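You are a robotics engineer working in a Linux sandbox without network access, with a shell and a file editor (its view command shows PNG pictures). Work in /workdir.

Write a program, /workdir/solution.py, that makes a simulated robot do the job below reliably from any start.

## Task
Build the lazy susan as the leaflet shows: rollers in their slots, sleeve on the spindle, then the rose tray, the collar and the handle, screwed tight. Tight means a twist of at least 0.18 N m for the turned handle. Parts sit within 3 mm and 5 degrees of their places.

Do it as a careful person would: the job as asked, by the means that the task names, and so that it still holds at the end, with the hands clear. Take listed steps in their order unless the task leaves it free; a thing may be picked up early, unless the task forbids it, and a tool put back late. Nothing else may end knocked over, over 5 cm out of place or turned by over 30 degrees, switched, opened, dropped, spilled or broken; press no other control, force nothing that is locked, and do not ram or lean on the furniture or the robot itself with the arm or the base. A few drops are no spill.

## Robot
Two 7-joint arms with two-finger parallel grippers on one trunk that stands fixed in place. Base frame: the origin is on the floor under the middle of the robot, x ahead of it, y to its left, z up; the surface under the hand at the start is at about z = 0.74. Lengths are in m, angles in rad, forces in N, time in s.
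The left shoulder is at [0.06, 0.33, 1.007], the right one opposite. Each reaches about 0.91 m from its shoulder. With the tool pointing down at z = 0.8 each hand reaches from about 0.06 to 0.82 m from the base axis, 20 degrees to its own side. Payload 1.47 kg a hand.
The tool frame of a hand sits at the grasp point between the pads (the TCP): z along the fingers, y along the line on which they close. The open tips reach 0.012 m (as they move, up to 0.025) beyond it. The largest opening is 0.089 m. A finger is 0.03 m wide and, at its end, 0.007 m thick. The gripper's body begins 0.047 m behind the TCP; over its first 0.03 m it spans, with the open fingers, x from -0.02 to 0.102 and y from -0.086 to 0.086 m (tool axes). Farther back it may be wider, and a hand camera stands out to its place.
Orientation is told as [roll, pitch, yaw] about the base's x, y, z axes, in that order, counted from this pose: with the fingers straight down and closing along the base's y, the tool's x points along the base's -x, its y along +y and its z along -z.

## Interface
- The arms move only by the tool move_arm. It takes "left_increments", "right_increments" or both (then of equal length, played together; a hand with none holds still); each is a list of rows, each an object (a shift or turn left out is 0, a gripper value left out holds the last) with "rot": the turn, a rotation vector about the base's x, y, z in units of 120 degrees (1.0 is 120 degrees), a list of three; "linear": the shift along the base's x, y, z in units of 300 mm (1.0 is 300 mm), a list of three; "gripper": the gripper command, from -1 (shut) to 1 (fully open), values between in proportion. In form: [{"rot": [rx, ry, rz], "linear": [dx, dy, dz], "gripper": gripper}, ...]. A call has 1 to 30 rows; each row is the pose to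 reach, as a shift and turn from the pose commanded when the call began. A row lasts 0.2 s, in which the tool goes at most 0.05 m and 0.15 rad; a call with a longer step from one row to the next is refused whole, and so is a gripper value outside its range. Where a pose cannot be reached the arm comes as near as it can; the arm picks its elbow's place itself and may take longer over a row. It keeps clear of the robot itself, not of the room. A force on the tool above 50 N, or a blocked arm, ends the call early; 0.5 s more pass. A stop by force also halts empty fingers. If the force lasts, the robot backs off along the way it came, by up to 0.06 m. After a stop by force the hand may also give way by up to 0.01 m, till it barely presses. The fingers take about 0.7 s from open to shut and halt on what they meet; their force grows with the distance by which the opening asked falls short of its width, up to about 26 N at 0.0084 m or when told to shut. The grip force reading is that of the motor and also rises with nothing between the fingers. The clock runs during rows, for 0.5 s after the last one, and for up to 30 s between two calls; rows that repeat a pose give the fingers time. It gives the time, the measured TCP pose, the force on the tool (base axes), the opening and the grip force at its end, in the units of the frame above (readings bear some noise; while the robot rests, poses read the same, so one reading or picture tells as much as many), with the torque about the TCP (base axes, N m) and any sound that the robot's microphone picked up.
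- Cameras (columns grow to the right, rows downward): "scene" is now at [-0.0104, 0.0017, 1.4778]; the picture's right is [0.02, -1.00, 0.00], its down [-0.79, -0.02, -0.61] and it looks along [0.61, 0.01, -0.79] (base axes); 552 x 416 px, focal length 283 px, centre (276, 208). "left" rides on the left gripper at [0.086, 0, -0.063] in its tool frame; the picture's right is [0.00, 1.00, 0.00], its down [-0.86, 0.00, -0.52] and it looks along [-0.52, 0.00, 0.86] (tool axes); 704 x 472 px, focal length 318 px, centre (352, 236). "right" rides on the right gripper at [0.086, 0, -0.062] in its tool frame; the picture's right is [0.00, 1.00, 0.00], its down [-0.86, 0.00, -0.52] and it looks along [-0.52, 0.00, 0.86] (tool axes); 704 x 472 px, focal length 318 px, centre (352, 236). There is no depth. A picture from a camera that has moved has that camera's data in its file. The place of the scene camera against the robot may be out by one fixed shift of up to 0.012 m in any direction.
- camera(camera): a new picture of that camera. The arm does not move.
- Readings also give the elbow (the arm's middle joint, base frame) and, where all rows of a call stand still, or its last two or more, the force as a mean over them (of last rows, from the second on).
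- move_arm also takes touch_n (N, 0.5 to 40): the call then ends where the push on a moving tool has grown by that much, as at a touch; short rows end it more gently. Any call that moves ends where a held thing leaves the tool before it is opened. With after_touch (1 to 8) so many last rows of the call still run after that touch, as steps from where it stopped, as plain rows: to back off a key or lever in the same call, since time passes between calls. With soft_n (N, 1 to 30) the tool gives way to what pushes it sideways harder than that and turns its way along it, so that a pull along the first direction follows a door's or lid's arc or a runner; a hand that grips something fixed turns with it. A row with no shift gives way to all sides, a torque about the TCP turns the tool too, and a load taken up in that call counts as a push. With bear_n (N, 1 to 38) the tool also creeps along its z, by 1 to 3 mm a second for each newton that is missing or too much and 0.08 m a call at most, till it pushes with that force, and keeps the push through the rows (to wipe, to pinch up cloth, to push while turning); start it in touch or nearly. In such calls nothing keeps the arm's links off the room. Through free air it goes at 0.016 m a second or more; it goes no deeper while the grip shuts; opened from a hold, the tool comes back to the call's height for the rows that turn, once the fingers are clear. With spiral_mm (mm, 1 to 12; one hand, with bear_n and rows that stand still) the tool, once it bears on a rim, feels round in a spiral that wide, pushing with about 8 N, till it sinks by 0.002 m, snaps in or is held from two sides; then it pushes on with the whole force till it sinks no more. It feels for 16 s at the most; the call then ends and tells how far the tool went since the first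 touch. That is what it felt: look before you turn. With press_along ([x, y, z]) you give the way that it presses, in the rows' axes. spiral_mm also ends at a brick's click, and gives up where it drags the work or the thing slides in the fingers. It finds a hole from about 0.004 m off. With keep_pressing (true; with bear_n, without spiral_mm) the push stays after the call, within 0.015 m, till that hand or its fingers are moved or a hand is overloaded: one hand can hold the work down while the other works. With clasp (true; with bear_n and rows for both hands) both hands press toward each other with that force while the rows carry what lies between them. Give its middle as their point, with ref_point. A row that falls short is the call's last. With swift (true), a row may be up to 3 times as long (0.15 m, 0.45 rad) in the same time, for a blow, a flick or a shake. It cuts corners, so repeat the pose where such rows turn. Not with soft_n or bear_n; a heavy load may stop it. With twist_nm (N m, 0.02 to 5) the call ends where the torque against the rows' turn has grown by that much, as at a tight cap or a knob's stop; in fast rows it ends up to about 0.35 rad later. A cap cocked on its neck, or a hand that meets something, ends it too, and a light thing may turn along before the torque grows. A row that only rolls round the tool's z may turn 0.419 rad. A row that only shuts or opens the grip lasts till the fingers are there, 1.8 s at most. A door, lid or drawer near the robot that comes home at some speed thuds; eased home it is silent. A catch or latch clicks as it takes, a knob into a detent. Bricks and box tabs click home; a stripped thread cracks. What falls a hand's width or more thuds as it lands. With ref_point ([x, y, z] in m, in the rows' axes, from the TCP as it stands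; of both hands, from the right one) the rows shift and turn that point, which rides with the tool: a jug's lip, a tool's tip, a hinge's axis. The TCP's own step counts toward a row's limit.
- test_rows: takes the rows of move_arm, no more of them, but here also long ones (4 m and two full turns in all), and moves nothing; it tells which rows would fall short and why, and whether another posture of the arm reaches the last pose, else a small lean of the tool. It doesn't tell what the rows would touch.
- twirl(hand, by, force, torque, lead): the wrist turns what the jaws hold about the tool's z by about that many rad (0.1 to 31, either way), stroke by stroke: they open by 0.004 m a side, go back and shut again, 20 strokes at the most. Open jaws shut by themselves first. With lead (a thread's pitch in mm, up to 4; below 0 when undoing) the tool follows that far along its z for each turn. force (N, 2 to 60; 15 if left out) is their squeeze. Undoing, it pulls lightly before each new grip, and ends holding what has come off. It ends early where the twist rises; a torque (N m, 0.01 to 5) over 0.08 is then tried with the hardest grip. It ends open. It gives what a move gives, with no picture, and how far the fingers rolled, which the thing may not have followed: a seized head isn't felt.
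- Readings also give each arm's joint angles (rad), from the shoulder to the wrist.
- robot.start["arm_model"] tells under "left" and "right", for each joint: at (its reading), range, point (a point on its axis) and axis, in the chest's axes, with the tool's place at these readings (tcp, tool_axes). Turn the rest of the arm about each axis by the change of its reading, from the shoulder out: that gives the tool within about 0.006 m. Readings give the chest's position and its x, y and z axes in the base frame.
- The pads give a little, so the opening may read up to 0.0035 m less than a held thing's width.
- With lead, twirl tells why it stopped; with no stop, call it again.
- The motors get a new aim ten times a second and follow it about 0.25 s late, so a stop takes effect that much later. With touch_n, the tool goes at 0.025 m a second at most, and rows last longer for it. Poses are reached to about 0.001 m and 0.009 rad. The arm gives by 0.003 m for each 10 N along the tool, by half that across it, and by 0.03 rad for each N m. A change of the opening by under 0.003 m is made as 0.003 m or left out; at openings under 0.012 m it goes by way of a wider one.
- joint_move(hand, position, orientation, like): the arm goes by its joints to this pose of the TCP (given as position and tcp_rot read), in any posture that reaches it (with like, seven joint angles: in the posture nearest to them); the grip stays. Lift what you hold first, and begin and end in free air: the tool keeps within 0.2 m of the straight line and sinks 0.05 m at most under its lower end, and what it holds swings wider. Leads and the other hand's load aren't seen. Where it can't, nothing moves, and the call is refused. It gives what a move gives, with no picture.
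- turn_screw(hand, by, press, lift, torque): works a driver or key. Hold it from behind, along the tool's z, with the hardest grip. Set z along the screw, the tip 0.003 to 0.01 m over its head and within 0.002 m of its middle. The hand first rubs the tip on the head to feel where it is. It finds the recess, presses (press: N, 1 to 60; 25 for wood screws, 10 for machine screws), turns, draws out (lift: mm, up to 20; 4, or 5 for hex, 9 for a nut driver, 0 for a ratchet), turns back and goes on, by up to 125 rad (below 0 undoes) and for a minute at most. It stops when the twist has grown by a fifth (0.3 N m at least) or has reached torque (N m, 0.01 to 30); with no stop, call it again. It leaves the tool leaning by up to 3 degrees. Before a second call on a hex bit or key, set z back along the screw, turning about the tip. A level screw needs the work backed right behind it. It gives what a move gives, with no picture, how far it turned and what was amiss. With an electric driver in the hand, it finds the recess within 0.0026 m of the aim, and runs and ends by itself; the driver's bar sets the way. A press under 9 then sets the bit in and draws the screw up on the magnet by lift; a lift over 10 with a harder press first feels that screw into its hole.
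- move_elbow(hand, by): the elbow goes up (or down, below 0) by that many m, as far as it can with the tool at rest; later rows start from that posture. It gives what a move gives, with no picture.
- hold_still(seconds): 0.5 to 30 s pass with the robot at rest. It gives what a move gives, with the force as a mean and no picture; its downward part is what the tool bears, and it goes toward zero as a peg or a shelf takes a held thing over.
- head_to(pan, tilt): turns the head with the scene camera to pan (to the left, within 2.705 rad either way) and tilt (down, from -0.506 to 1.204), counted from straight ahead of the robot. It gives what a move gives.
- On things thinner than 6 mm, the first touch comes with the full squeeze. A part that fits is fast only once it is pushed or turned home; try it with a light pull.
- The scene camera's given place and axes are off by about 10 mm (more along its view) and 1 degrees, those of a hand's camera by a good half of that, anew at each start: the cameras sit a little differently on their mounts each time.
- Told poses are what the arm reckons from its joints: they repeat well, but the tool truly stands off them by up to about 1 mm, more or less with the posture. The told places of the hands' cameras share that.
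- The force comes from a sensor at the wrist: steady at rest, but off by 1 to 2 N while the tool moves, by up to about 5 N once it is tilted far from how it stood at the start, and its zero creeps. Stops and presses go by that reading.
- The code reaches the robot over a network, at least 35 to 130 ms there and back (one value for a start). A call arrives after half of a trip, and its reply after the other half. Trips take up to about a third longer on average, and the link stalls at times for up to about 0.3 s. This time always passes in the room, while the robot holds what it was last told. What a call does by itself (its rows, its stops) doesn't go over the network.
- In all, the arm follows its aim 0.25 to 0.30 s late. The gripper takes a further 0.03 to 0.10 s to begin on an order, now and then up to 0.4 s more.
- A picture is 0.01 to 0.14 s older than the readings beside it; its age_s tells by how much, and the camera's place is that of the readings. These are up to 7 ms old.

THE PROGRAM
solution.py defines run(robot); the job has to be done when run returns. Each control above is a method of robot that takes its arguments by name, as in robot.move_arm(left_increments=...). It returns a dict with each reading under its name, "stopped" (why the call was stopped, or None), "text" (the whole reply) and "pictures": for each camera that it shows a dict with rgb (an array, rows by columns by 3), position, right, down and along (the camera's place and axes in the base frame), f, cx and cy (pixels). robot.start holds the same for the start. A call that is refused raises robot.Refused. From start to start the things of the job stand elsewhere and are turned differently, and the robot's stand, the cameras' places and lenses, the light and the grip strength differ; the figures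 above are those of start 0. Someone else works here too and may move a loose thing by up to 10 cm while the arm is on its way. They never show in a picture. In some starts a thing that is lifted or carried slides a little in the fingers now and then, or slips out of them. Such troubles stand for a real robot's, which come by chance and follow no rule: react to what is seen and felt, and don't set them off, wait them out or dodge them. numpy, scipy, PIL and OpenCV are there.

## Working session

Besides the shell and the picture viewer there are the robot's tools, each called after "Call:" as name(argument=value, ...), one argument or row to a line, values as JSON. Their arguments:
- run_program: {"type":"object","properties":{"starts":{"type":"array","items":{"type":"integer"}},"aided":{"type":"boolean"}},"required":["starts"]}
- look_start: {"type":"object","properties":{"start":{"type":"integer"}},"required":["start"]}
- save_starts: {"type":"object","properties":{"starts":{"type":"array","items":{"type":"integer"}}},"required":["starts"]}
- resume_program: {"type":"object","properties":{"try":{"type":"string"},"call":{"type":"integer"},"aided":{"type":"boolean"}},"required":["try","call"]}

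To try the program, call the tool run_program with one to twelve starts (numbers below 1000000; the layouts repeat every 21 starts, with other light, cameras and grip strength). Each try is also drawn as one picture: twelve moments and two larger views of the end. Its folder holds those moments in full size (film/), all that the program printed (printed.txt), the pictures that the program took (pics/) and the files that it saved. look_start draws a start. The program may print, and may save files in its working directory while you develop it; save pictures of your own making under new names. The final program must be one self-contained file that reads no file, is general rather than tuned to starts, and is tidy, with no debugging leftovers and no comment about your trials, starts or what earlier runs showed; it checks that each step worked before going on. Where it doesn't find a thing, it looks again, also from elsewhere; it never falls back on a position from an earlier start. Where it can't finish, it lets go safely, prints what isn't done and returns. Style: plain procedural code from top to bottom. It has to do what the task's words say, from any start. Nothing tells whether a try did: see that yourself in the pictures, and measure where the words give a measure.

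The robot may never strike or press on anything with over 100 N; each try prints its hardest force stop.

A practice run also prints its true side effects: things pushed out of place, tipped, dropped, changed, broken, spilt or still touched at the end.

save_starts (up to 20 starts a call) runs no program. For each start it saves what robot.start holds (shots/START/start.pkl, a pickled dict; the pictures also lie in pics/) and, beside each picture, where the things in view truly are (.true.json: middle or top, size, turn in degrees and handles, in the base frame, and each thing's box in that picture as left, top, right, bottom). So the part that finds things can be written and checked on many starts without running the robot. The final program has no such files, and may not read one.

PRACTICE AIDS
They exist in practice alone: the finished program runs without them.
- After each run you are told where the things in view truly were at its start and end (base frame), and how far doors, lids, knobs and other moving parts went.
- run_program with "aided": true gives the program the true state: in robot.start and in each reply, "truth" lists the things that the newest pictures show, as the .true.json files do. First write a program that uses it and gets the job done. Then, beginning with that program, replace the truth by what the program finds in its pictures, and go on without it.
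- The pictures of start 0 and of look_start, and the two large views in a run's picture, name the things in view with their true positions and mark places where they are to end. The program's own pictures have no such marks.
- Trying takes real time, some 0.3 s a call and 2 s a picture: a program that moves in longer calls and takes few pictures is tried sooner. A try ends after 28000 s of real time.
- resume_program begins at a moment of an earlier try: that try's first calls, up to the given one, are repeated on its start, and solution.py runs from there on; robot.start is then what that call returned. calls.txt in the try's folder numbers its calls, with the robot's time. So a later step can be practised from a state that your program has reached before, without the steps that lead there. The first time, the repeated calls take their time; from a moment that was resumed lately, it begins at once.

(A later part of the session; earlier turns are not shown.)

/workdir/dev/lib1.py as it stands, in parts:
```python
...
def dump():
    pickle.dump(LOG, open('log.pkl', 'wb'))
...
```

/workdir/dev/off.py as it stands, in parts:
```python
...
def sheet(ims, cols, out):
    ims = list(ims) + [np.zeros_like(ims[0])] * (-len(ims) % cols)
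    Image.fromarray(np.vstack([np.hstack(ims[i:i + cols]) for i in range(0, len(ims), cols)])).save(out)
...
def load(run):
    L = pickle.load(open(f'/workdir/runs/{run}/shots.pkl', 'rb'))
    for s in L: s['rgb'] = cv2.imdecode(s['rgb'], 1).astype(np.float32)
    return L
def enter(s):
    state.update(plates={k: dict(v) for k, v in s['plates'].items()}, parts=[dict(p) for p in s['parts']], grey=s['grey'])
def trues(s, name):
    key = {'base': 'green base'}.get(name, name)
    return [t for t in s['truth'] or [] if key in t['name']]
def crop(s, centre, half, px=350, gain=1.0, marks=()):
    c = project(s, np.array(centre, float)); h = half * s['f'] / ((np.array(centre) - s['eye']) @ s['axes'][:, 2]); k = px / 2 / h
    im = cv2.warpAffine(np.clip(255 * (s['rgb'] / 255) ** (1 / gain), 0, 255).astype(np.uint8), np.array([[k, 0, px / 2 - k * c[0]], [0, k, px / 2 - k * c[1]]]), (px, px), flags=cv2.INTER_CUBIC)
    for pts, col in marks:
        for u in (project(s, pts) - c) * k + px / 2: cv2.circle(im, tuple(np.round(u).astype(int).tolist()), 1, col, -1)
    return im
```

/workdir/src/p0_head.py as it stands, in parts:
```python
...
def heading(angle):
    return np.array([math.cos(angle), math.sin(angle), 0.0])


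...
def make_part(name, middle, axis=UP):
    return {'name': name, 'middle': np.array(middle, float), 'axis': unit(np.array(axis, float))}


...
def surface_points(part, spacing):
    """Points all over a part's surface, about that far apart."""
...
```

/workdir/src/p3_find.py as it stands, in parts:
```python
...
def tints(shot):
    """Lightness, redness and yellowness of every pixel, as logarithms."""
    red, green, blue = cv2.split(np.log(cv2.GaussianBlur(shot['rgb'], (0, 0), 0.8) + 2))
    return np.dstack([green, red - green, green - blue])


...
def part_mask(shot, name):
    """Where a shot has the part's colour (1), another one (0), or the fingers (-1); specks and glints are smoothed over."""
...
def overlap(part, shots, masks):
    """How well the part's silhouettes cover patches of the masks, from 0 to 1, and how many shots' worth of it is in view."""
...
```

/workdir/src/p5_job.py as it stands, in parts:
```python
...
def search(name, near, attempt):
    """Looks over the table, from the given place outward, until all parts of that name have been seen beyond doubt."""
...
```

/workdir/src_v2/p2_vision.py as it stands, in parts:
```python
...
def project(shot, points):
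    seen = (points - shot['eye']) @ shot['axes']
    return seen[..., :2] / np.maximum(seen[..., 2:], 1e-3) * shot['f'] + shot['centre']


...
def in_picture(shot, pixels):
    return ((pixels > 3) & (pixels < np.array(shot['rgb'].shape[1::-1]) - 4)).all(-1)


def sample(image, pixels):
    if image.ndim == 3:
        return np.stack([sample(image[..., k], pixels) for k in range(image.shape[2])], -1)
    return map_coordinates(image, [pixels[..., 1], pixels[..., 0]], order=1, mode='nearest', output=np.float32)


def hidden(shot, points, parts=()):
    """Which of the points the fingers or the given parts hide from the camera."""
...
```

```bash
cd /workdir && ./chk runs/017_start0 | head -30; ./lg runs/017_start0 330 | sed -n 8,60p; ./chk runs/017_start4 | head -30
```

```text
== runs/017_start0 Not done: roller, sleeve, tray, collar, handle
DROPPED roller 2 of 10 call 89 [ 0.6309 -0.1103  0.8614]
  PUT DOWN HERE call 91
DROPPED roller 1 of 16 call 120 [ 0.6882 -0.2157  0.8498]
  PUT DOWN HERE call 122
SEARCH roller [ 0.6884 -0.2152  0.77  ]
SEARCH roller [0.595  0.0025 0.7745]
SEARCH roller [0.5805 0.4655 0.7601]
SEARCH roller [0.6259 0.0564 0.7692]
SEARCH roller [0.3815 0.4827 0.7545]
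SEARCH roller [0.626  0.0564 0.7693]
SEARCH roller [0.8468 0.1288 0.7675]
SEARCH roller [0.5433 0.4817 0.7541]
SEARCH roller [0.626  0.0564 0.7693]
SEARCH roller [0.5392 0.4806 0.7574]
SEARCH roller [ 0.3825 -0.3773  0.7591]
SEARCH roller [0.7627 0.4853 0.7526]
SEARCH roller [ 0.693  -0.3709  0.7529]
  found sleeve pic 12 ['sleeve [ 753.9 -123.7  771.7] az-120 tilt0.0 q0.67 o1.53 v2.0']  TRUE [754, -124, 772] y97 t0
  found collar pic 12 ['collar [ 639.4 -242.3  750. ] az-115 tilt0.0 q0.96 o1.89 v2.0']  TRUE [640, -243, 750] y127 t0
  found handle pic 12 ['handle [ 601.4 -311.8  764.2] az-47 tilt84.7 q0.92 o1.40 v1.2']  TRUE [601, -312, 764] y134 t84
PLAN call 50 roller [ 707.7 -142.6  764.5] az90 tilt90.0 -> ('right', 'roller [ 8.   0.  29.1] az90 tilt90.0', 'cost0.24', 'tilt0')
  picked
  convey [583. 103. 833.]
  hold pic 14 roller [ 8.   0.  29.1] az90 tilt90.0 -> roller [ 8.   0.  29.1] az90 tilt90.0 world roller [594.7 109.6 806.2] az-59 tilt90.1  TRUE [577, -144, 765] y-180 t90;[642, -144, 765] y-180 t90;[595, 110, 802] y-150 t90
  work_in roller [594.2 109.8 771.2] az120 tilt90.0 drop 0.005 tcp [583.  103.2 798.5] tilt10
  in
  found roller pic 16 ['roller [594.4 109.9 766.4] az120 tilt90.0', 'roller [ 577.7 -143.7  764.5] az90 tilt90.0', 'roller [ 642.7 -143.1  764.5] az90 tilt90.0']  TRUE [577, -144, 765] y-180 t90;[642, -144, 765] y-180 t90;[595, 110, 767] y-150 t90
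PLAN call 77 roller [ 642.7 -143.1  764.5] az90 tilt90.0 -> ('right', 'roller [ 0.   0.  29.1] az90 tilt90.0', 'cost0.00', 'tilt0')
  picked
  convey [589.   6. 838.]
DROPPED roller 2 of 10 call 89 [ 0.6309 -0.1103  0.8614]
  PUT DOWN HERE call 91
  found roller pic 19 ['roller [594.4 109.9 766.4] az120 tilt90.0', 'roller [ 577.7 -143.7  764.5] az90 tilt90.0', 'roller [ 696.4 -224.8  754.6] az70 tilt37.4 q0.68 o1.33 v1.4']  TRUE [577, -144, 765] y-180 t90;[698, -224, 761] y178 t142;[595, 110, 767] y-150 t90
  found sleeve pic 19 ['sleeve [ 753.9 -123.7  771.7] az21 tilt0.0 q0.77 o1.66 v2.0']  TRUE [754, -124, 772] y97 t0
  found collar pic 19 ['collar [ 639.6 -242.3  750. ] az-131 tilt0.0 q0.92 o1.92 v2.0']  TRUE [640, -243, 750] y127 t0
  found handle pic 19 ['handle [ 596.8 -315.8  763.2] az-48 tilt82.6 q0.86 o1.53 v2.0']  TRUE [597, -316, 764] y-160 t83
  found roller pic 21 ['roller [ 577.7 -143.7  764.5] az90 tilt90.0', 'roller [ 697.8 -223.9  759.4] az69 tilt36.3 q0.77 o1.44 v2.0', 'roller [ 816.1 -231.7  748.2] az-0 tilt38.5 q0.50 o0.83 v2.0']  TRUE [577, -144, 765] y-180 t90;[698, -224, 761] y178 t142;[595, 110, 767] y-150 t90
  found sleeve pic 21 ['sleeve [ 753.8 -123.7  771.7] az144 tilt0.0 q0.69 o1.54 v2.0']  TRUE [754, -124, 772] y97 t0
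  found collar pic 21 ['collar [ 639.3 -242.4  750. ] az-104 tilt0.0 q0.94 o1.89 v2.0']  TRUE [640, -243, 750] y127 t0
  found handle pic 21 ['handle [ 596.9 -315.4  764.2] az-48 tilt82.7 q0.91 o1.61 v2.0']  TRUE [597, -316, 764] y-160 t83
PLAN call 108 roller [ 697.8 -223.9  759.4] az69 tilt36.3 q0.77 o1.44 v2.0 -> ('right', 'roller [-10.    0.   17.6] az180 tilt90.0', 'cost3.24', 'tilt54')
  picked
  convey [600.  11. 831.]
DROPPED roller 1 of 16 call 120 [ 0.6882 -0.2157  0.8498]
  PUT DOWN HERE call 122
  found roller pic 24 ['roller [ 577.7 -143.7  764.5] az90 tilt90.0']  TRUE [577, -144, 765] y-180 t90;[690, -516, 59] y19 t90;[595, 110, 767] y-150 t90
  found sleeve pic 24 ['sleeve [ 753.4 -123.8  771.7] az74 tilt0.0 q0.73 o1.62 v1.8']  TRUE [754, -124, 772] y97 t0
  found collar pic 24 ['collar [ 639.2 -242.6  750. ] az-101 tilt0.0 q0.94 o1.88 v2.0']  TRUE [640, -243, 750] y127 t0
  found handle pic 24 ['handle [ 596.8 -315.5  764.3] az-48 tilt82.6 q0.93 o1.52 v2.0']  TRUE [597, -316, 764] y-160 t83
SEARCH roller [ 0.6884 -0.2152  0.77  ]
  found roller pic 26 ['roller [594.4 109.9 766.4] az120 tilt90.0', 'roller [ 577.7 -143.7  764.5] az90 tilt90.0', 'roller [ 254.3 -301.7  754.4] az-180 tilt25.5 q0.64 o0.84 v0.5']  TRUE [577, -144, 765] y-180 t90;[690, -516, 59] y19 t90;[595, 110, 767] y-150 t90
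  found roller pic 28 []  TRUE [577, -144, 765] y-180 t90;[690, -516, 59] y19 t90;[595, 110, 767] y-150 t90
  found roller pic 30 ['roller [ 577.7 -143.7  764.5] az90 tilt90.0']  TRUE [577, -144, 765] y-180 t90;[690, -516, 59] y19 t90;[595, 110, 767] y-150 t90
  found roller pic 32 ['roller [ 577.7 -143.7  764.5] az90 tilt90.0']  TRUE [577, -144, 765] y-180 t90;[690, -516, 59] y19 t90;[595, 110, 767] y-150 t90
  found roller pic 34 ['roller [594.4 109.9 766.4] az120 tilt90.0', 'roller [ 577.7 -143.7  764.5] az90 tilt90.0', 'roller [852.6 147.3 835.6] az24 tilt31.1 q0.29 o0.96 v2.0']  TRUE [577, -144, 765] y-180 t90;[690, -516, 59] y19 t90;[595, 110, 767] y-150 t90
  found roller pic 36 []  TRUE [577, -144, 765] y-180 t90;[690, -516, 59] y19 t90;[595, 110, 767] y-150 t90
  found roller pic 38 ['roller [594.3 109.6 766.2] az121 tilt90.0', 'roller [ 577.7 -143.7  764.5] az90 tilt90.0', 'roller [ 257.  -247.5  754.1] az-179 tilt24.8 q0.45 o0.83 v1.0']  TRUE [577, -144, 765] y-180 t90;[690, -516, 59] y19 t90;[595, 110, 767] y-150 t90
  found roller pic 40 []  TRUE [577, -144, 765] y-180 t90;[690, -516, 59] y19 t90;[595, 110, 767] y-150 t90
  found roller pic 42 ['roller [ 577.7 -143.7  764.5] az90 tilt90.0', 'roller [ 690.  -367.2  756.2] az-140 tilt90.1 q0.53 o0.81 v0.4']  TRUE [577, -144, 765] y-180 t90;[690, -516, 59] y19 t90;[595, 110, 767] y-150 t90
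  found roller pic 44 ['roller [ 577.7 -143.7  764.5] az90 tilt90.0']  TRUE [577, -144, 765] y-180 t90;[690, -516, 59] y19 t90;[595, 110, 767] y-150 t90
  found roller pic 46 ['roller [594.3 109.6 766.2] az121 tilt90.0']  TRUE [577, -144, 765] y-180 t90;[690, -516, 59] y19 t90;[595, 110, 767] y-150 t90
  found roller pic 48 ['roller [594.3 109.6 766.2] az121 tilt90.0']  TRUE [577, -144, 765] y-180 t90;[690, -516, 59] y19 t90;[595, 110, 767] y-150 t90
  found roller pic 50 ['roller [594.3 109.6 766.2] az121 tilt90.0', 'roller [837.4 132.9 764.5] az79 tilt82.1 q0.47 o0.94 v0.9', 'roller [825.1 177.8 780. ] az147 tilt44.4 q0.33 o0.95 v0.9']  TRUE [577, -144, 765] y-180 t90;[690, -516, 59] y19 t90;[595, 110, 767] y-150 t90
  found roller pic 52 ['roller [847.  127.4 776.6] az87 tilt122.8 q0.37 o0.98 v2.0', 'roller [809.1 235.8 759.5] az0 tilt80.4 q0.38 o0.91 v1.8']  TRUE [577, -144, 765] y-180 t90;[690, -516, 59] y19 t90;[595, 110, 767] y-150 t90
  found roller pic 54 ['roller [553.2 428.2 785.5] az110 tilt44.1 q0.58 o1.06 v0.9', 'roller [500.7 405.7 755.4] az142 tilt94.6 q0.42 o0.92 v1.0', 'roller [435.9 483.2 751.8] az-90 tilt109.3 q0.34 o0.89 v2.0']  TRUE [577, -144, 765] y-180 t90;[690, -516, 59] y19 t90;[595, 110, 767] y-150 t90
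PLAN call 248 roller [ 577.7 -143.7  764.5] az90 tilt90.0 -> ('right', 'roller [ 0.   0.  29.1] az90 tilt90.0', 'cost0.00', 'tilt0')
  picked
  convey [589.   6. 837.]
  hold pic 56 roller [ 0.   0.  29.1] az90 tilt90.0 -> roller [ 0.   0.  29.1] az90 tilt90.0 world roller [595.2   2.2 809.6] az-119 tilt90.1  TRUE [595, 2, 810] y-30 t90;[690, -516, 59] y19 t90;[595, 110, 767] y-150 t90
  work_in roller [595.    2.5 774.5] az-120 tilt90.0 drop 0.008 tcp [588.5   6.2 802.7] tilt15
== runs/017_start4 Not done: handle
DROPPED roller 5 of 7 call 91 [0.5581 0.0266 0.8948]
  PUT DOWN HERE call 93
DROPPED roller 12 of 14 call 149 [0.6259 0.0857 0.8938]
  PUT DOWN HERE call 151
DROPPED sleeve 4 of 11 call 209 [0.6604 0.0076 0.8916]
  PUT DOWN HERE call 211
DROPPED tray 11 of 12 call 268 [0.5726 0.1084 0.8987]
  PUT DOWN HERE call 270
SEARCH tray [0.5717 0.1088 0.77  ]
DROPPED handle 11 of 17 call 368 [ 0.4297 -0.1517  0.8723]
  PUT DOWN HERE call 370
SEARCH handle [ 0.4297 -0.1517  0.77  ]
SEARCH handle [0.6703 0.1878 0.7695]
SEARCH handle [0.5734 0.1085 0.7696]
PLAN call 655 handle [592.6 234.2 765.1] az-3 tilt92.3 q0.24 o0.90 v1.7 -> None
SEARCH handle [0.5926 0.2342 0.7651]
SEARCH handle [0.5736 0.1083 0.7696]
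SEARCH handle [0.5729 0.1082 0.7696]
PLAN call 934 handle [587.7 236.1 774.2] az-170 tilt112.5 q0.22 o0.89 v1.6 -> None
SEARCH handle [0.5877 0.2361 0.7742]
SEARCH handle [0.5737 0.1082 0.7696]
SEARCH handle [0.5731 0.1082 0.7696]
```

```bash
cd /workdir && cat > dev/t10.py <<'E'
import re,glob,sys,numpy as np
rows=[]
for r in sys.argv[1:]:
    txt=open(r+'/log.txt').read(); b=[float(x) for x in re.search(r'find_plate rack rack \[(.*?)\]',txt)[1].split()]
    last={}
    for l in txt.split('\n'):
        m=re.match(r'  found (\w+) pic (\d+) (\[.*?\])(?:  TRUE (.*))?$',l.rstrip()) or re.match(r"  found (\w+) pic (\d+) (\[.*'\]|\[\])\s*(?:TRUE (.*))?$",l.rstrip())
        if not m: continue
        m=re.match(r"  found (\w+) pic (\d+) (\[.*'\]|\[\])\s*(?:TRUE(.*))?$",l.rstrip())
        tr=[(np.array(eval(a)),int(t)) for a,t in re.findall(r'(\[.*?\]) y\S+ t(\d+)',m[4] or '')]
        if tr: last[m[1]]=tr
        for p in re.finditer(r"'\w+ \[(.*?)\] az\S+ tilt(\S+) q(\S+) o(\S+) v([\d.]+)",m[3]):
            c=np.array([float(x) for x in p[1].split()]); T=tr or last.get(m[1],[])
            d,t=min([(np.linalg.norm(c-x),t) for x,t in T] or [(999,0)]); tl=float(p[2]); dt=min(abs(tl-t),abs(180-tl-t)) if m[1]!='handle' else abs(tl-t)
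            rows.append((m[1],d,dt,float(p[3]),float(p[4]),float(p[5]),c[0]-b[0]-20,c[1]-b[1]-200,c[2],r[5:],m[2]))
for name in ('roller','sleeve','tray','collar','handle'):
    R=[x for x in rows if x[0]==name]; T=[x for x in R if x[1]<6 and x[2]<12]; W=[x for x in R if x[1]<25 and x not in T]; F=[x for x in R if x[1]>=25]
    print(name,'true',len(T),'q pct',np.percentile([x[3] for x in T],[0,2,10,50]).round(2),'s',np.percentile([x[4] for x in T],[0,2,10,50]).round(2),'v',np.percentile([x[5] for x in T],[0,2,10,50]).round(2),'| off',len(W),'false',len(F))
    for x in sorted(T,key=lambda x:x[4])[:3]: print('   low  d%.0f dt%.0f q%.2f s%.2f v%.1f at %.0f %.0f %.0f %s %s'%x[1:])
    for x in sorted(W,key=lambda x:-x[4])[:8]: print('   off  d%.0f dt%.0f q%.2f s%.2f v%.1f at %.0f %.0f %.0f %s %s'%x[1:])
    for x in sorted(F,key=lambda x:-x[4])[:7]: print('   FALSE d%.0f dt%.0f q%.2f s%.2f v%.1f at %.0f %.0f %.0f %s %s'%x[1:])
E
python3 dev/t10.py runs/017*
```

```text
Traceback (most recent call last):
  File "/workdir/dev/t10.py", line 13, in <module>
    c=np.array([float(x) for x in p[1].split()]); T=tr or last.get(m[1],[])
                ~~~~~^^^
ValueError: could not convert string to float: '766.4]'
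```

```bash
cd /workdir && python3 - <<'E'
s=open('dev/t10.py').read()
s=s.replace(r"""r"'\w+ \[(.*?)\] az""",r"""r"'\w+ \[([^\]]*)\] az""")
open('dev/t10.py','w').write(s)
E
python3 dev/t10.py runs/017*
```

```text
roller true 53 q pct [0.43 0.52 0.59 0.7 ] s [1.01 1.02 1.06 1.21] v [1.1  1.1  1.64 2.  ] | off 8 false 239
   low  d2 dt2 q0.75 s1.01 v1.1 at -68 -54 767 017_start6 33
   low  d3 dt1 q0.64 s1.02 v1.2 at -35 -149 763 017_start12 19
   low  d1 dt1 q0.52 s1.02 v2.0 at -41 -70 784 017_start2 38
   off  d7 dt2 q0.66 s1.43 v1.6 at -224 -105 750 017_start18 30
   off  d7 dt1 q0.68 s1.33 v1.4 at 34 -282 755 017_start0 19
   off  d6 dt26 q0.74 s1.33 v1.0 at -283 -55 757 017_start7 26
   off  d5 dt13 q0.68 s1.08 v1.3 at -69 -57 764 017_start6 29
   off  d13 dt0 q0.88 s1.06 v1.0 at 136 190 752 017_start5 30
   off  d10 dt82 q0.58 s1.02 v2.0 at -56 -43 781 017_start6 22
   off  d11 dt51 q0.65 s1.02 v0.1 at -276 -56 756 017_start7 33
   off  d13 dt17 q0.34 s0.90 v2.0 at 148 181 754 017_start5 32
   FALSE d446 dt65 q0.78 s1.19 v0.7 at -406 342 753 017_start0 95
   FALSE d395 dt66 q0.75 s1.16 v0.9 at -408 204 751 017_start2 24
   FALSE d514 dt16 q0.84 s1.16 v2.0 at -12 307 756 017_start2 40
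   FALSE d253 dt18 q0.50 s1.14 v1.4 at 184 72 768 017_start0 173
   FALSE d444 dt65 q0.69 s1.12 v0.7 at -405 342 754 017_start0 99
   FALSE d430 dt13 q0.48 s1.12 v1.4 at -281 426 754 017_start0 135
   FALSE d236 dt23 q0.62 s1.12 v0.9 at 168 73 763 017_start0 316
sleeve true 64 q pct [0.56 0.59 0.7  0.87] s [1.43 1.5  1.59 1.72] v [1.   1.   1.33 2.  ] | off 0 false 8
   low  d2 dt0 q0.57 s1.43 v1.0 at 119 10 772 017_start7 29
   low  d0 dt0 q0.79 s1.49 v1.3 at 50 -125 772 017_start9 12
   low  d0 dt0 q0.67 s1.53 v2.0 at 91 -181 772 017_start0 12
   FALSE d391 dt90 q0.77 s1.21 v0.8 at 176 110 767 017_start11 22
   FALSE d442 dt88 q0.75 s1.16 v0.7 at 180 161 754 017_start11 19
   FALSE d260 dt89 q0.47 s1.06 v1.0 at 4 92 754 017_start2 42
   FALSE d106 dt88 q0.63 s0.99 v1.6 at 37 -52 752 017_start7 12
   FALSE d120 dt79 q0.52 s0.93 v0.9 at 191 108 771 017_start7 22
   FALSE d215 dt84 q0.49 s0.92 v1.0 at -19 -98 755 017_start18 22
   FALSE d230 dt80 q0.40 s0.92 v1.2 at -37 -92 754 017_start18 32
tray true 96 q pct [0.37 0.44 0.63 0.8 ] s [1.17 1.41 1.46 1.61] v [1.7 1.7 1.8 2. ] | off 1 false 3
   low  d1 dt0 q0.67 s1.17 v1.7 at -22 124 811 017_start2 72
   low  d1 dt0 q0.62 s1.25 v1.7 at -22 63 824 017_start9 52
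   low  d1 dt0 q0.44 s1.43 v2.0 at -59 287 765 017_start18 10
   off  d11 dt4 q0.34 s1.05 v1.8 at -43 109 810 017_start4 46
   FALSE d124 dt22 q0.29 s1.03 v1.6 at -150 6 829 017_start20 51
   FALSE d129 dt3 q0.22 s0.88 v1.5 at -150 67 809 017_start9 46
   FALSE d134 dt28 q0.14 s0.85 v1.8 at -134 -6 798 017_start9 50
collar true 81 q pct [0.46 0.54 0.71 0.9 ] s [1.13 1.23 1.32 1.81] v [0.2  0.62 1.   2.  ] | off 5 false 35
   low  d5 dt0 q0.82 s1.13 v0.2 at 1 -302 750 017_start20 55
   low  d0 dt0 q0.74 s1.23 v2.0 at -34 0 826 017_start11 68
   low  d2 dt0 q0.80 s1.23 v1.0 at -117 -149 750 017_start6 48
   off  d8 dt2 q1.00 s1.68 v1.0 at -19 -301 745 017_start4 37
   off  d7 dt1 q0.98 s1.32 v1.0 at -159 -166 746 017_start12 51
   off  d15 dt2 q0.81 s1.19 v1.0 at -91 -381 755 017_start11 57
   off  d18 dt28 q0.80 s1.07 v1.0 at -25 -249 761 017_start18 73
   off  d11 dt30 q0.86 s0.89 v1.2 at -148 -154 754 017_start12 87
   FALSE d598 dt31 q0.60 s1.21 v1.5 at 166 142 765 017_start11 45
   FALSE d398 dt71 q0.74 s1.20 v2.0 at -41 -1 775 017_start11 43
   FALSE d263 dt0 q0.21 s1.18 v1.0 at 5 -11 825 017_start18 51
   FALSE d485 dt50 q0.32 s1.16 v1.6 at 180 174 777 017_start18 49
   FALSE d609 dt43 q0.58 s1.12 v0.8 at 175 151 763 017_start11 19
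   FALSE d484 dt16 q0.52 s1.12 v0.8 at 168 199 772 017_start12 53
   FALSE d446 dt69 q0.47 s1.12 v1.5 at 175 140 762 017_start12 65
handle true 106 q pct [0.08 0.69 0.79 0.88] s [0.83 1.   1.38 1.57] v [0.  0.1 1.  2. ] | off 5 false 38
   low  d3 dt0 q0.88 s0.83 v0.0 at -149 -154 762 017_start20 21
   low  d3 dt10 q0.86 s0.91 v0.1 at -68 -362 761 017_start9 34
   low  d2 dt0 q0.08 s0.99 v0.1 at -24 -350 777 017_start6 64
   off  d12 dt57 q0.72 s1.39 v2.0 at -10 -191 805 017_start13 59
   off  d7 dt1 q0.93 s1.33 v1.0 at -63 -299 761 017_start5 70
   off  d8 dt11 q0.99 s1.17 v0.6 at -62 -300 760 017_start5 24
   off  d7 dt10 q0.53 s0.86 v0.2 at -71 -358 759 017_start9 63
   off  d6 dt31 q0.62 s0.85 v0.2 at -59 -352 768 017_start7 29
   FALSE d1517 dt6 q0.50 s0.99 v1.4 at -81 103 762 017_start4 151
   FALSE d1465 dt19 q0.41 s0.98 v2.0 at 84 9 758 017_start4 87
   FALSE d493 dt23 q0.36 s0.97 v1.0 at 37 125 780 017_start18 57
   FALSE d1478 dt1 q0.37 s0.96 v2.0 at 84 24 760 017_start4 101
   FALSE d1483 dt4 q0.36 s0.96 v2.0 at 85 26 765 017_start4 277
   FALSE d1480 dt8 q0.33 s0.95 v2.0 at 85 25 762 017_start4 83
   FALSE d1468 dt14 q0.35 s0.94 v2.0 at 85 11 760 017_start4 89
```

```bash
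cd /workdir && cat > /tmp/a.py <<'E'
exec(open('/workdir/dev/off.py').read())
ims=[]
for run,k,at in (('017_start6',33,(-68,-54,767)),('017_start2',38,(-41,-70,784)),('017_start2',40,(-12,307,756)),('017_start0',173,(184,72,768)),('017_start6',22,(-56,-43,781)),('017_start5',32,(148,181,754))):
    L=load(run); enter(L[k]); c=np.append(state['plates']['board']['middle'][:2]+np.array(at[:2])/1000,at[2]/1000)
    for s in L[k-1:k+1]:
        ims.append(crop(s,c,0.05,200,1.3)); m=part_mask(s,'roller'); ims.append(crop(dict(s,rgb=np.dstack([127+127*m]*3)),c,0.05,200))
sheet(ims,8,'v/a.png')
E
python3 /tmp/a.py
```

```text
(no output)
```

View /workdir/v/a.png

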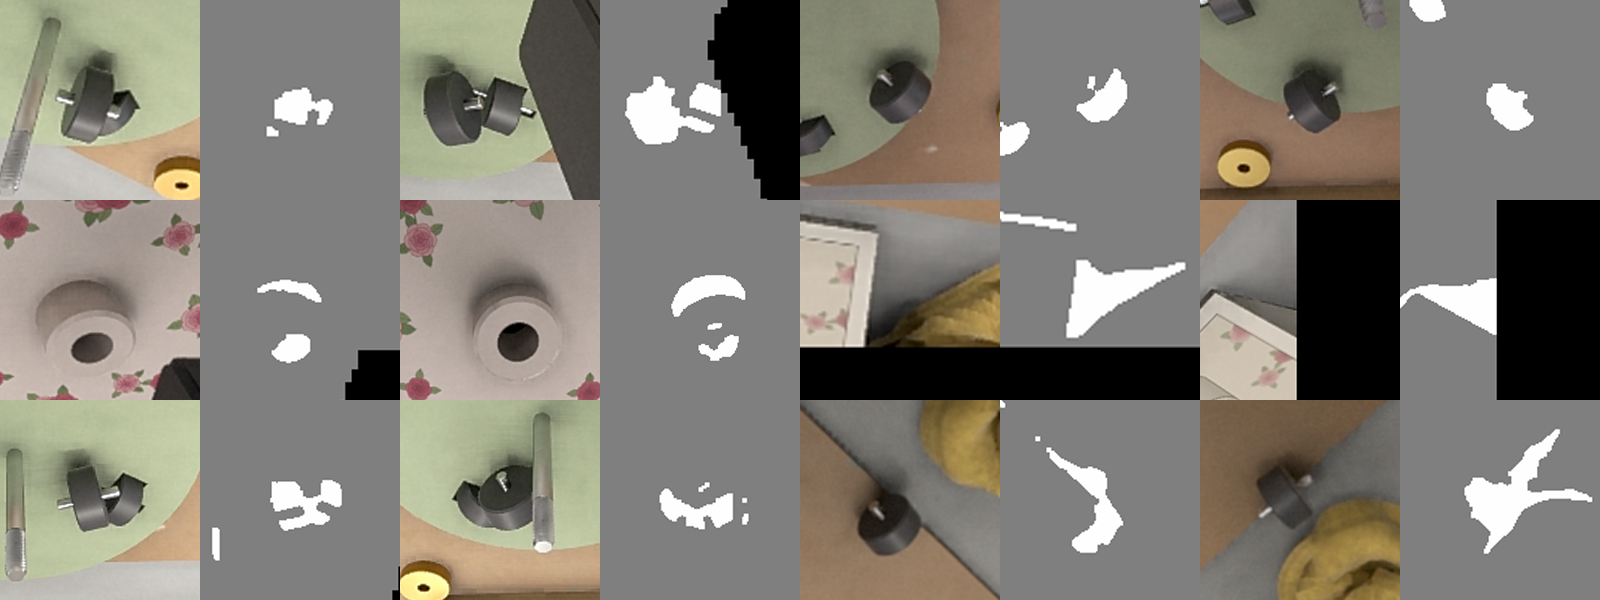

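```bash
cd /workdir && cat > dev/t11.py <<'E'
# collects the tints inside the silhouettes of true and false finds
exec(open('/workdir/dev/off.py').read())
import re
name=sys.argv[1]; out=[]
for r in sys.argv[2:]:
    L=load(r[5:]); last=[]
    for l in open(r+'/log.txt'):
        m=re.match(r"  found %s pic (\d+) (\[.*'\]|\[\])\s*(?:TRUE(.*))?$"%name,l.rstrip())
        if not m: continue
        k=int(m[1]); tr=[(np.array(eval(a)),int(t)) for a,t in re.findall(r'(\[.*?\]) y\S+ t(\d+)',m[3] or '')]
        tr+=[(np.array(t['centre'])*1000,t['tilt']) for t in trues(L[k-1],name)]
        for p in re.finditer(r"'\w+ \[([^\]]*)\] az(\S+) tilt(\S+) q(\S+) o(\S+) v([\d.]+)",m[2]):
            c=np.array([float(x) for x in p[1].split()]); d=min([np.linalg.norm(c-x) for x,t in tr] or [999])
            if 5<d<25 or float(p[6])<0.6: continue
            az,tl=np.radians([float(p[2]),float(p[3])]); part=make_part(name,c/1000,heading(az)*math.sin(tl)+UP*math.cos(tl)); enter(L[k]); px=[]
            for s in L[k-1:k+1]:
                if 'pose' not in s or s['camera'] not in state['grey']: continue
                pts=surface_points(part,0.002); 
                if name=='roller': pts=pts[abs((pts-part['middle'])@part['axis'])<0.0071]
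                pts=part['middle']+(pts-part['middle'])*0.85
                pts=pts[in_picture(s,project(s,pts))&~hidden(s,pts)]
                px.append(sample(tints(s)-state['grey'][s['camera']],project(s,pts)))
            px=np.vstack(px)
            if len(px)>30: out.append(dict(true=d<=5,px=px,q=float(p[4]),s=float(p[5]),v=float(p[6]),run=r[5:],k=k,part=part))
pickle.dump(out,open(f'/tmp/t11_{name}.pkl','wb'))
for t in (True,False):
    R=[o for o in out if o['true']==t]; print(t,len(R))
    if R:
        print(' median per find pct 0 5 50 95 100\n',np.percentile([np.median(o['px'],0) for o in R],[0,5,50,95,100],axis=0).round(2).T)
        print(' pixels pct 2 10 50 90 98\n',np.percentile(np.vstack([o['px'] for o in R]),[2,10,50,90,98],axis=0).round(2).T)
E
python3 dev/t11.py roller runs/017*
```

```text
True 54
 median per find pct 0 5 50 95 100
 [[-1.25 -1.2  -0.99 -0.75 -0.59]
 [-0.03 -0.01  0.01  0.09  0.11]
 [-0.02 -0.01  0.04  0.1   0.13]]
 pixels pct 2 10 50 90 98
 [[-1.73 -1.48 -0.98 -0.5  -0.13]
 [-0.08 -0.05  0.01  0.13  0.23]
 [-0.04 -0.02  0.03  0.21  0.29]]
False 213
 median per find pct 0 5 50 95 100
 [[-2.1  -1.56 -0.55 -0.25  0.22]
 [-0.01 -0.    0.01  0.06  0.16]
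 [-0.05  0.01  0.02  0.1   0.41]]
 pixels pct 2 10 50 90 98
 [[-1.67 -1.06 -0.53 -0.1   0.29]
 [-0.01 -0.    0.01  0.06  0.2 ]
 [-0.01  0.01  0.02  0.1   0.28]]
```

```bash
cd /workdir && cat > /tmp/b.py <<'E'
exec(open('/workdir/dev/off.py').read())
out=pickle.load(open('/tmp/t11_roller.pkl','rb'))
_cm=colour_mask
def mk(f):
    def cm(shot,name):
        light, red, yellow = cv2.split(tints(shot) - state['grey'][shot['camera']]); return f(light,red,yellow).astype(np.float32)
    return cm
M={'old':lambda l,r,y:(l < -0.35) & (abs(r) < 0.13) & (y < 0.2) & (y - r < 0.17),
 'a':lambda l,r,y:(l < -0.55) & (abs(r) < 0.25) & (y < 0.32),
 'b':lambda l,r,y:(l < -0.6) & (abs(r) < 0.25) & (y < 0.32)&(y-r<0.28),
 'c':lambda l,r,y:(l < -0.5) & (np.maximum(abs(r),y) < -0.25*l),
 'd':lambda l,r,y:(l < -0.6) & (np.maximum(abs(r),y) < -0.3*l),
 'e':lambda l,r,y:(l < -0.7) & (np.maximum(abs(r),y) < -0.3*l),
}
res={k:[] for k in M}; cur=None
for o in out:
    if o['run']!=cur: cur=o['run']; L=load(cur)
    k=o['k']; enter(L[k]); shots=[s for s in L[k-1:k+1] if 'pose' in s and s['camera'] in state['grey']]
    if not o['true'] and o['s']<0.93: continue
    for n,f in M.items():
        colour_mask=mk(f); res[n].append((o['true'],overlap(o['part'],shots,[part_mask(s,'roller') for s in shots])[0],o['q'],o['v']))
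for n,R in res.items():
    R=np.array(R); sc=(R[:,1]+R[:,2])*np.minimum(1,0.6+0.27*R[:,3]); T=R[:,0]>0
    print(n,'true',np.percentile(sc[T],[0,5,20,50]).round(2),'false',np.percentile(sc[~T],[50,80,95,100]).round(2),'false v>1.1',np.sort(sc[~T&(R[:,3]>1.1)])[-5:].round(2))
E
OMP_NUM_THREADS=1 python3 /tmp/b.py
```

```text
old true [0.98 1.02 1.08 1.2 ] false [0.96 1.03 1.13 1.2 ] false v>1.1 [1.08 1.08 1.13 1.14 1.16]
a true [1.03 1.1  1.23 1.33] false [0.85 0.96 1.08 1.18] false v>1.1 [0.99 0.99 1.   1.03 1.07]
b true [0.98 1.06 1.18 1.31] false [0.81 0.95 1.06 1.17] false v>1.1 [0.96 0.98 0.99 1.02 1.03]
c true [1.02 1.14 1.28 1.39] false [0.89 0.98 1.1  1.19] false v>1.1 [0.99 1.01 1.03 1.04 1.1 ]
d true [1.03 1.11 1.23 1.35] false [0.81 0.95 1.06 1.17] false v>1.1 [0.96 0.98 0.99 1.02 1.03]
e true [0.99 1.05 1.16 1.3 ] false [0.76 0.87 1.05 1.17] false v>1.1 [0.91 0.93 0.94 0.98 1.04]
```

```bash
cd /workdir && for s in 9 20 4 11; do echo "== $s"; ./lg runs/017_start$s 260 | grep -A14 "DROPPED tray" | grep -v "found \(collar\|handle\)"; done
```

```text
== 9
DROPPED tray 13 of 13 call 266 [0.575  0.1519 0.8981]
  PUT DOWN HERE call 268
find_plate base None  TRUE [573, 142, 794] y-91 t0
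  found tray pic 46 ['tray [458.5 215.6 809.2] az114 tilt32.6 q0.22 o0.88 v1.5']  TRUE [587, 212, 824] y-133 t30
SEARCH tray [0.5744 0.1509 0.77  ]
  found tray pic 48 []  TRUE [587, 212, 824] y-133 t30
find_plate base None  TRUE [573, 142, 794] y-91 t0
  found tray pic 50 ['tray [474.8 143.2 798.2] az44 tilt2.3 q0.14 o0.85 v1.8']  TRUE [587, 212, 824] y-133 t30
  found tray pic 52 ['tray [586.5 212.1 824. ] az73 tilt29.5 q0.62 o1.25 v1.7']  TRUE [587, 212, 824] y-133 t30
find_plate base None  TRUE [573, 142, 794] y-91 t0
  found tray pic 54 ['tray [586.4 212.1 823.6] az73 tilt29.8 q0.92 o1.61 v2.0']  TRUE [587, 212, 824] y-133 t30
PLAN call 304 tray [586.4 212.1 823.6] az73 tilt29.8 q0.92 o1.61 v2.0 -> ('left', 'tray [ 0.   0.  18.6] az0 tilt180.0', 'cost0.00', 'tilt30')
  picked
  convey [575. 151. 898.]
  hold pic 56 tray [ 0.   0.  18.6] az0 tilt180.0 -> tray [ 0.1  0.  17.5] az51 tilt180.0 q0.79 o0.00 world tray [575.  150.7 880.4] az70 tilt0.0 q0.79 o0.00  TRUE [575, 151, 880] y-137 t0
== 20
DROPPED tray 14 of 14 call 263 [0.5619 0.1545 0.8992]
  PUT DOWN HERE call 265
find_plate base None  TRUE [561, 155, 794] y-88 t0
  found tray pic 49 []  TRUE [551, 231, 823] y118 t29
SEARCH tray [0.5613 0.1547 0.77  ]
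find_plate base None  TRUE [561, 155, 794] y-88 t0
  found tray pic 51 ['tray [449.2 160.  829.1] az-160 tilt7.5 q0.29 o1.03 v1.6']  TRUE [551, 231, 823] y118 t29
  found tray pic 53 ['tray [551.  229.8 822.3] az93 tilt29.3 q0.78 o1.52 v1.8']  TRUE [551, 231, 823] y118 t29
  found tray pic 55 ['tray [551.1 229.5 822.5] az93 tilt29.1 q0.76 o1.55 v1.9']  TRUE [551, 231, 823] y118 t29
PLAN call 294 tray [551.1 229.5 822.5] az93 tilt29.1 q0.76 o1.55 v1.9 -> ('left', 'tray [ 0.   0.  18.6] az0 tilt180.0', 'cost0.00', 'tilt29')
  picked
  convey [561. 155. 899.]
  hold pic 57 tray [ 0.   0.  18.6] az0 tilt180.0 -> tray [ 0.1  0.  18.8] az50 tilt180.0 q0.84 o0.00 world tray [561.1 154.9 880.1] az69 tilt0.2 q0.84 o0.00  TRUE [561, 155, 880] y92 t0
== 4
DROPPED tray 11 of 12 call 268 [0.5726 0.1084 0.8987]
  PUT DOWN HERE call 270
find_plate base None  TRUE [573, 109, 794] y-89 t0
  found tray pic 46 ['tray [569.  218.8 810.4] az98 tilt28.6 q0.34 o1.05 v1.8']  TRUE [570, 209, 816] y7 t25
SEARCH tray [0.5717 0.1088 0.77  ]
  found tray pic 48 ['tray [570.3 208.1 816.1] az90 tilt25.5 q0.85 o1.62 v1.9']  TRUE [570, 209, 816] y7 t25
PLAN call 287 tray [570.3 208.1 816.1] az90 tilt25.5 q0.85 o1.62 v1.9 -> ('left', 'tray [ 0.   0.  18.6] az0 tilt180.0', 'cost0.00', 'tilt25')
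  picked
  convey [572. 109. 898.]
  hold pic 50 tray [ 0.   0.  18.6] az0 tilt180.0 -> tray [ 0.1  0.  18. ] az44 tilt180.0 q0.81 o0.00 world tray [571.9 108.3 879.9] az136 tilt0.4 q0.81 o0.00  TRUE [572, 109, 880] y-2 t0
  work_in tray [572.1 108.6 800.6] az0 tilt0.0 drop None tcp [572.1 108.6 818.6] tilt0
  in
  found tray pic 52 ['tray [572.8 108.9 800.9] az73 tilt0.3 q0.88 o1.69 v2.0']  TRUE [573, 109, 801] y-2 t0
  found tray pic 52 ['tray [572.8 108.9 800.9] az77 tilt0.3 q0.88 o1.70 v2.0']  TRUE [573, 109, 801] y-2 t0
== 11
DROPPED tray 10 of 14 call 243 [0.6761 0.1195 0.8969]
  PUT DOWN HERE call 245
find_plate base None  TRUE [667, 51, 794] y-90 t0
  found tray pic 39 []  TRUE [690, 214, 784] y-84 t9
SEARCH tray [0.6763 0.119  0.77  ]
find_plate base None  TRUE [667, 51, 794] y-90 t0
  found tray pic 41 ['tray [688.5 213.3 782.6] az57 tilt8.8 q0.91 o1.70 v1.7']  TRUE [690, 214, 784] y-84 t9
  found tray pic 43 ['tray [688.6 213.1 782.9] az57 tilt8.8 q0.89 o1.71 v1.9']  TRUE [690, 214, 784] y-84 t9
PLAN call 278 tray [688.6 213.1 782.9] az57 tilt8.8 q0.89 o1.71 v1.9 -> ('left', 'tray [ 0.   0.  18.6] az0 tilt180.0', 'cost0.00', 'tilt9')
  picked
  convey [666.  51. 898.]
  hold pic 47 tray [ 0.   0.  18.6] az0 tilt180.0 -> tray [ 0.5 -0.  20.1] az39 tilt180.0 q0.73 o0.00 world tray [666.4  51.2 878.1] az-52 tilt0.2 q0.73 o0.00  TRUE [667, 52, 878] y-127 t1
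```

```bash
cd /workdir && cat > /tmp/a.py <<'E'
exec(open('/workdir/dev/off.py').read())
ims=[]
for run,k in (('017_start9',46),('017_start20',51)):
    L=load(run); enter(L[k])
    for s in L[k-1:k+1]:
        ims.append(cv2.resize(s['rgb'].astype(np.uint8),(400,268))); m=part_mask(s,'tray'); ims.append(cv2.resize(np.dstack([127+127*m]*3).astype(np.uint8),(400,268)))
sheet(ims,4,'v/a.png')
E
python3 /tmp/a.py
```

```text
(no output)
```

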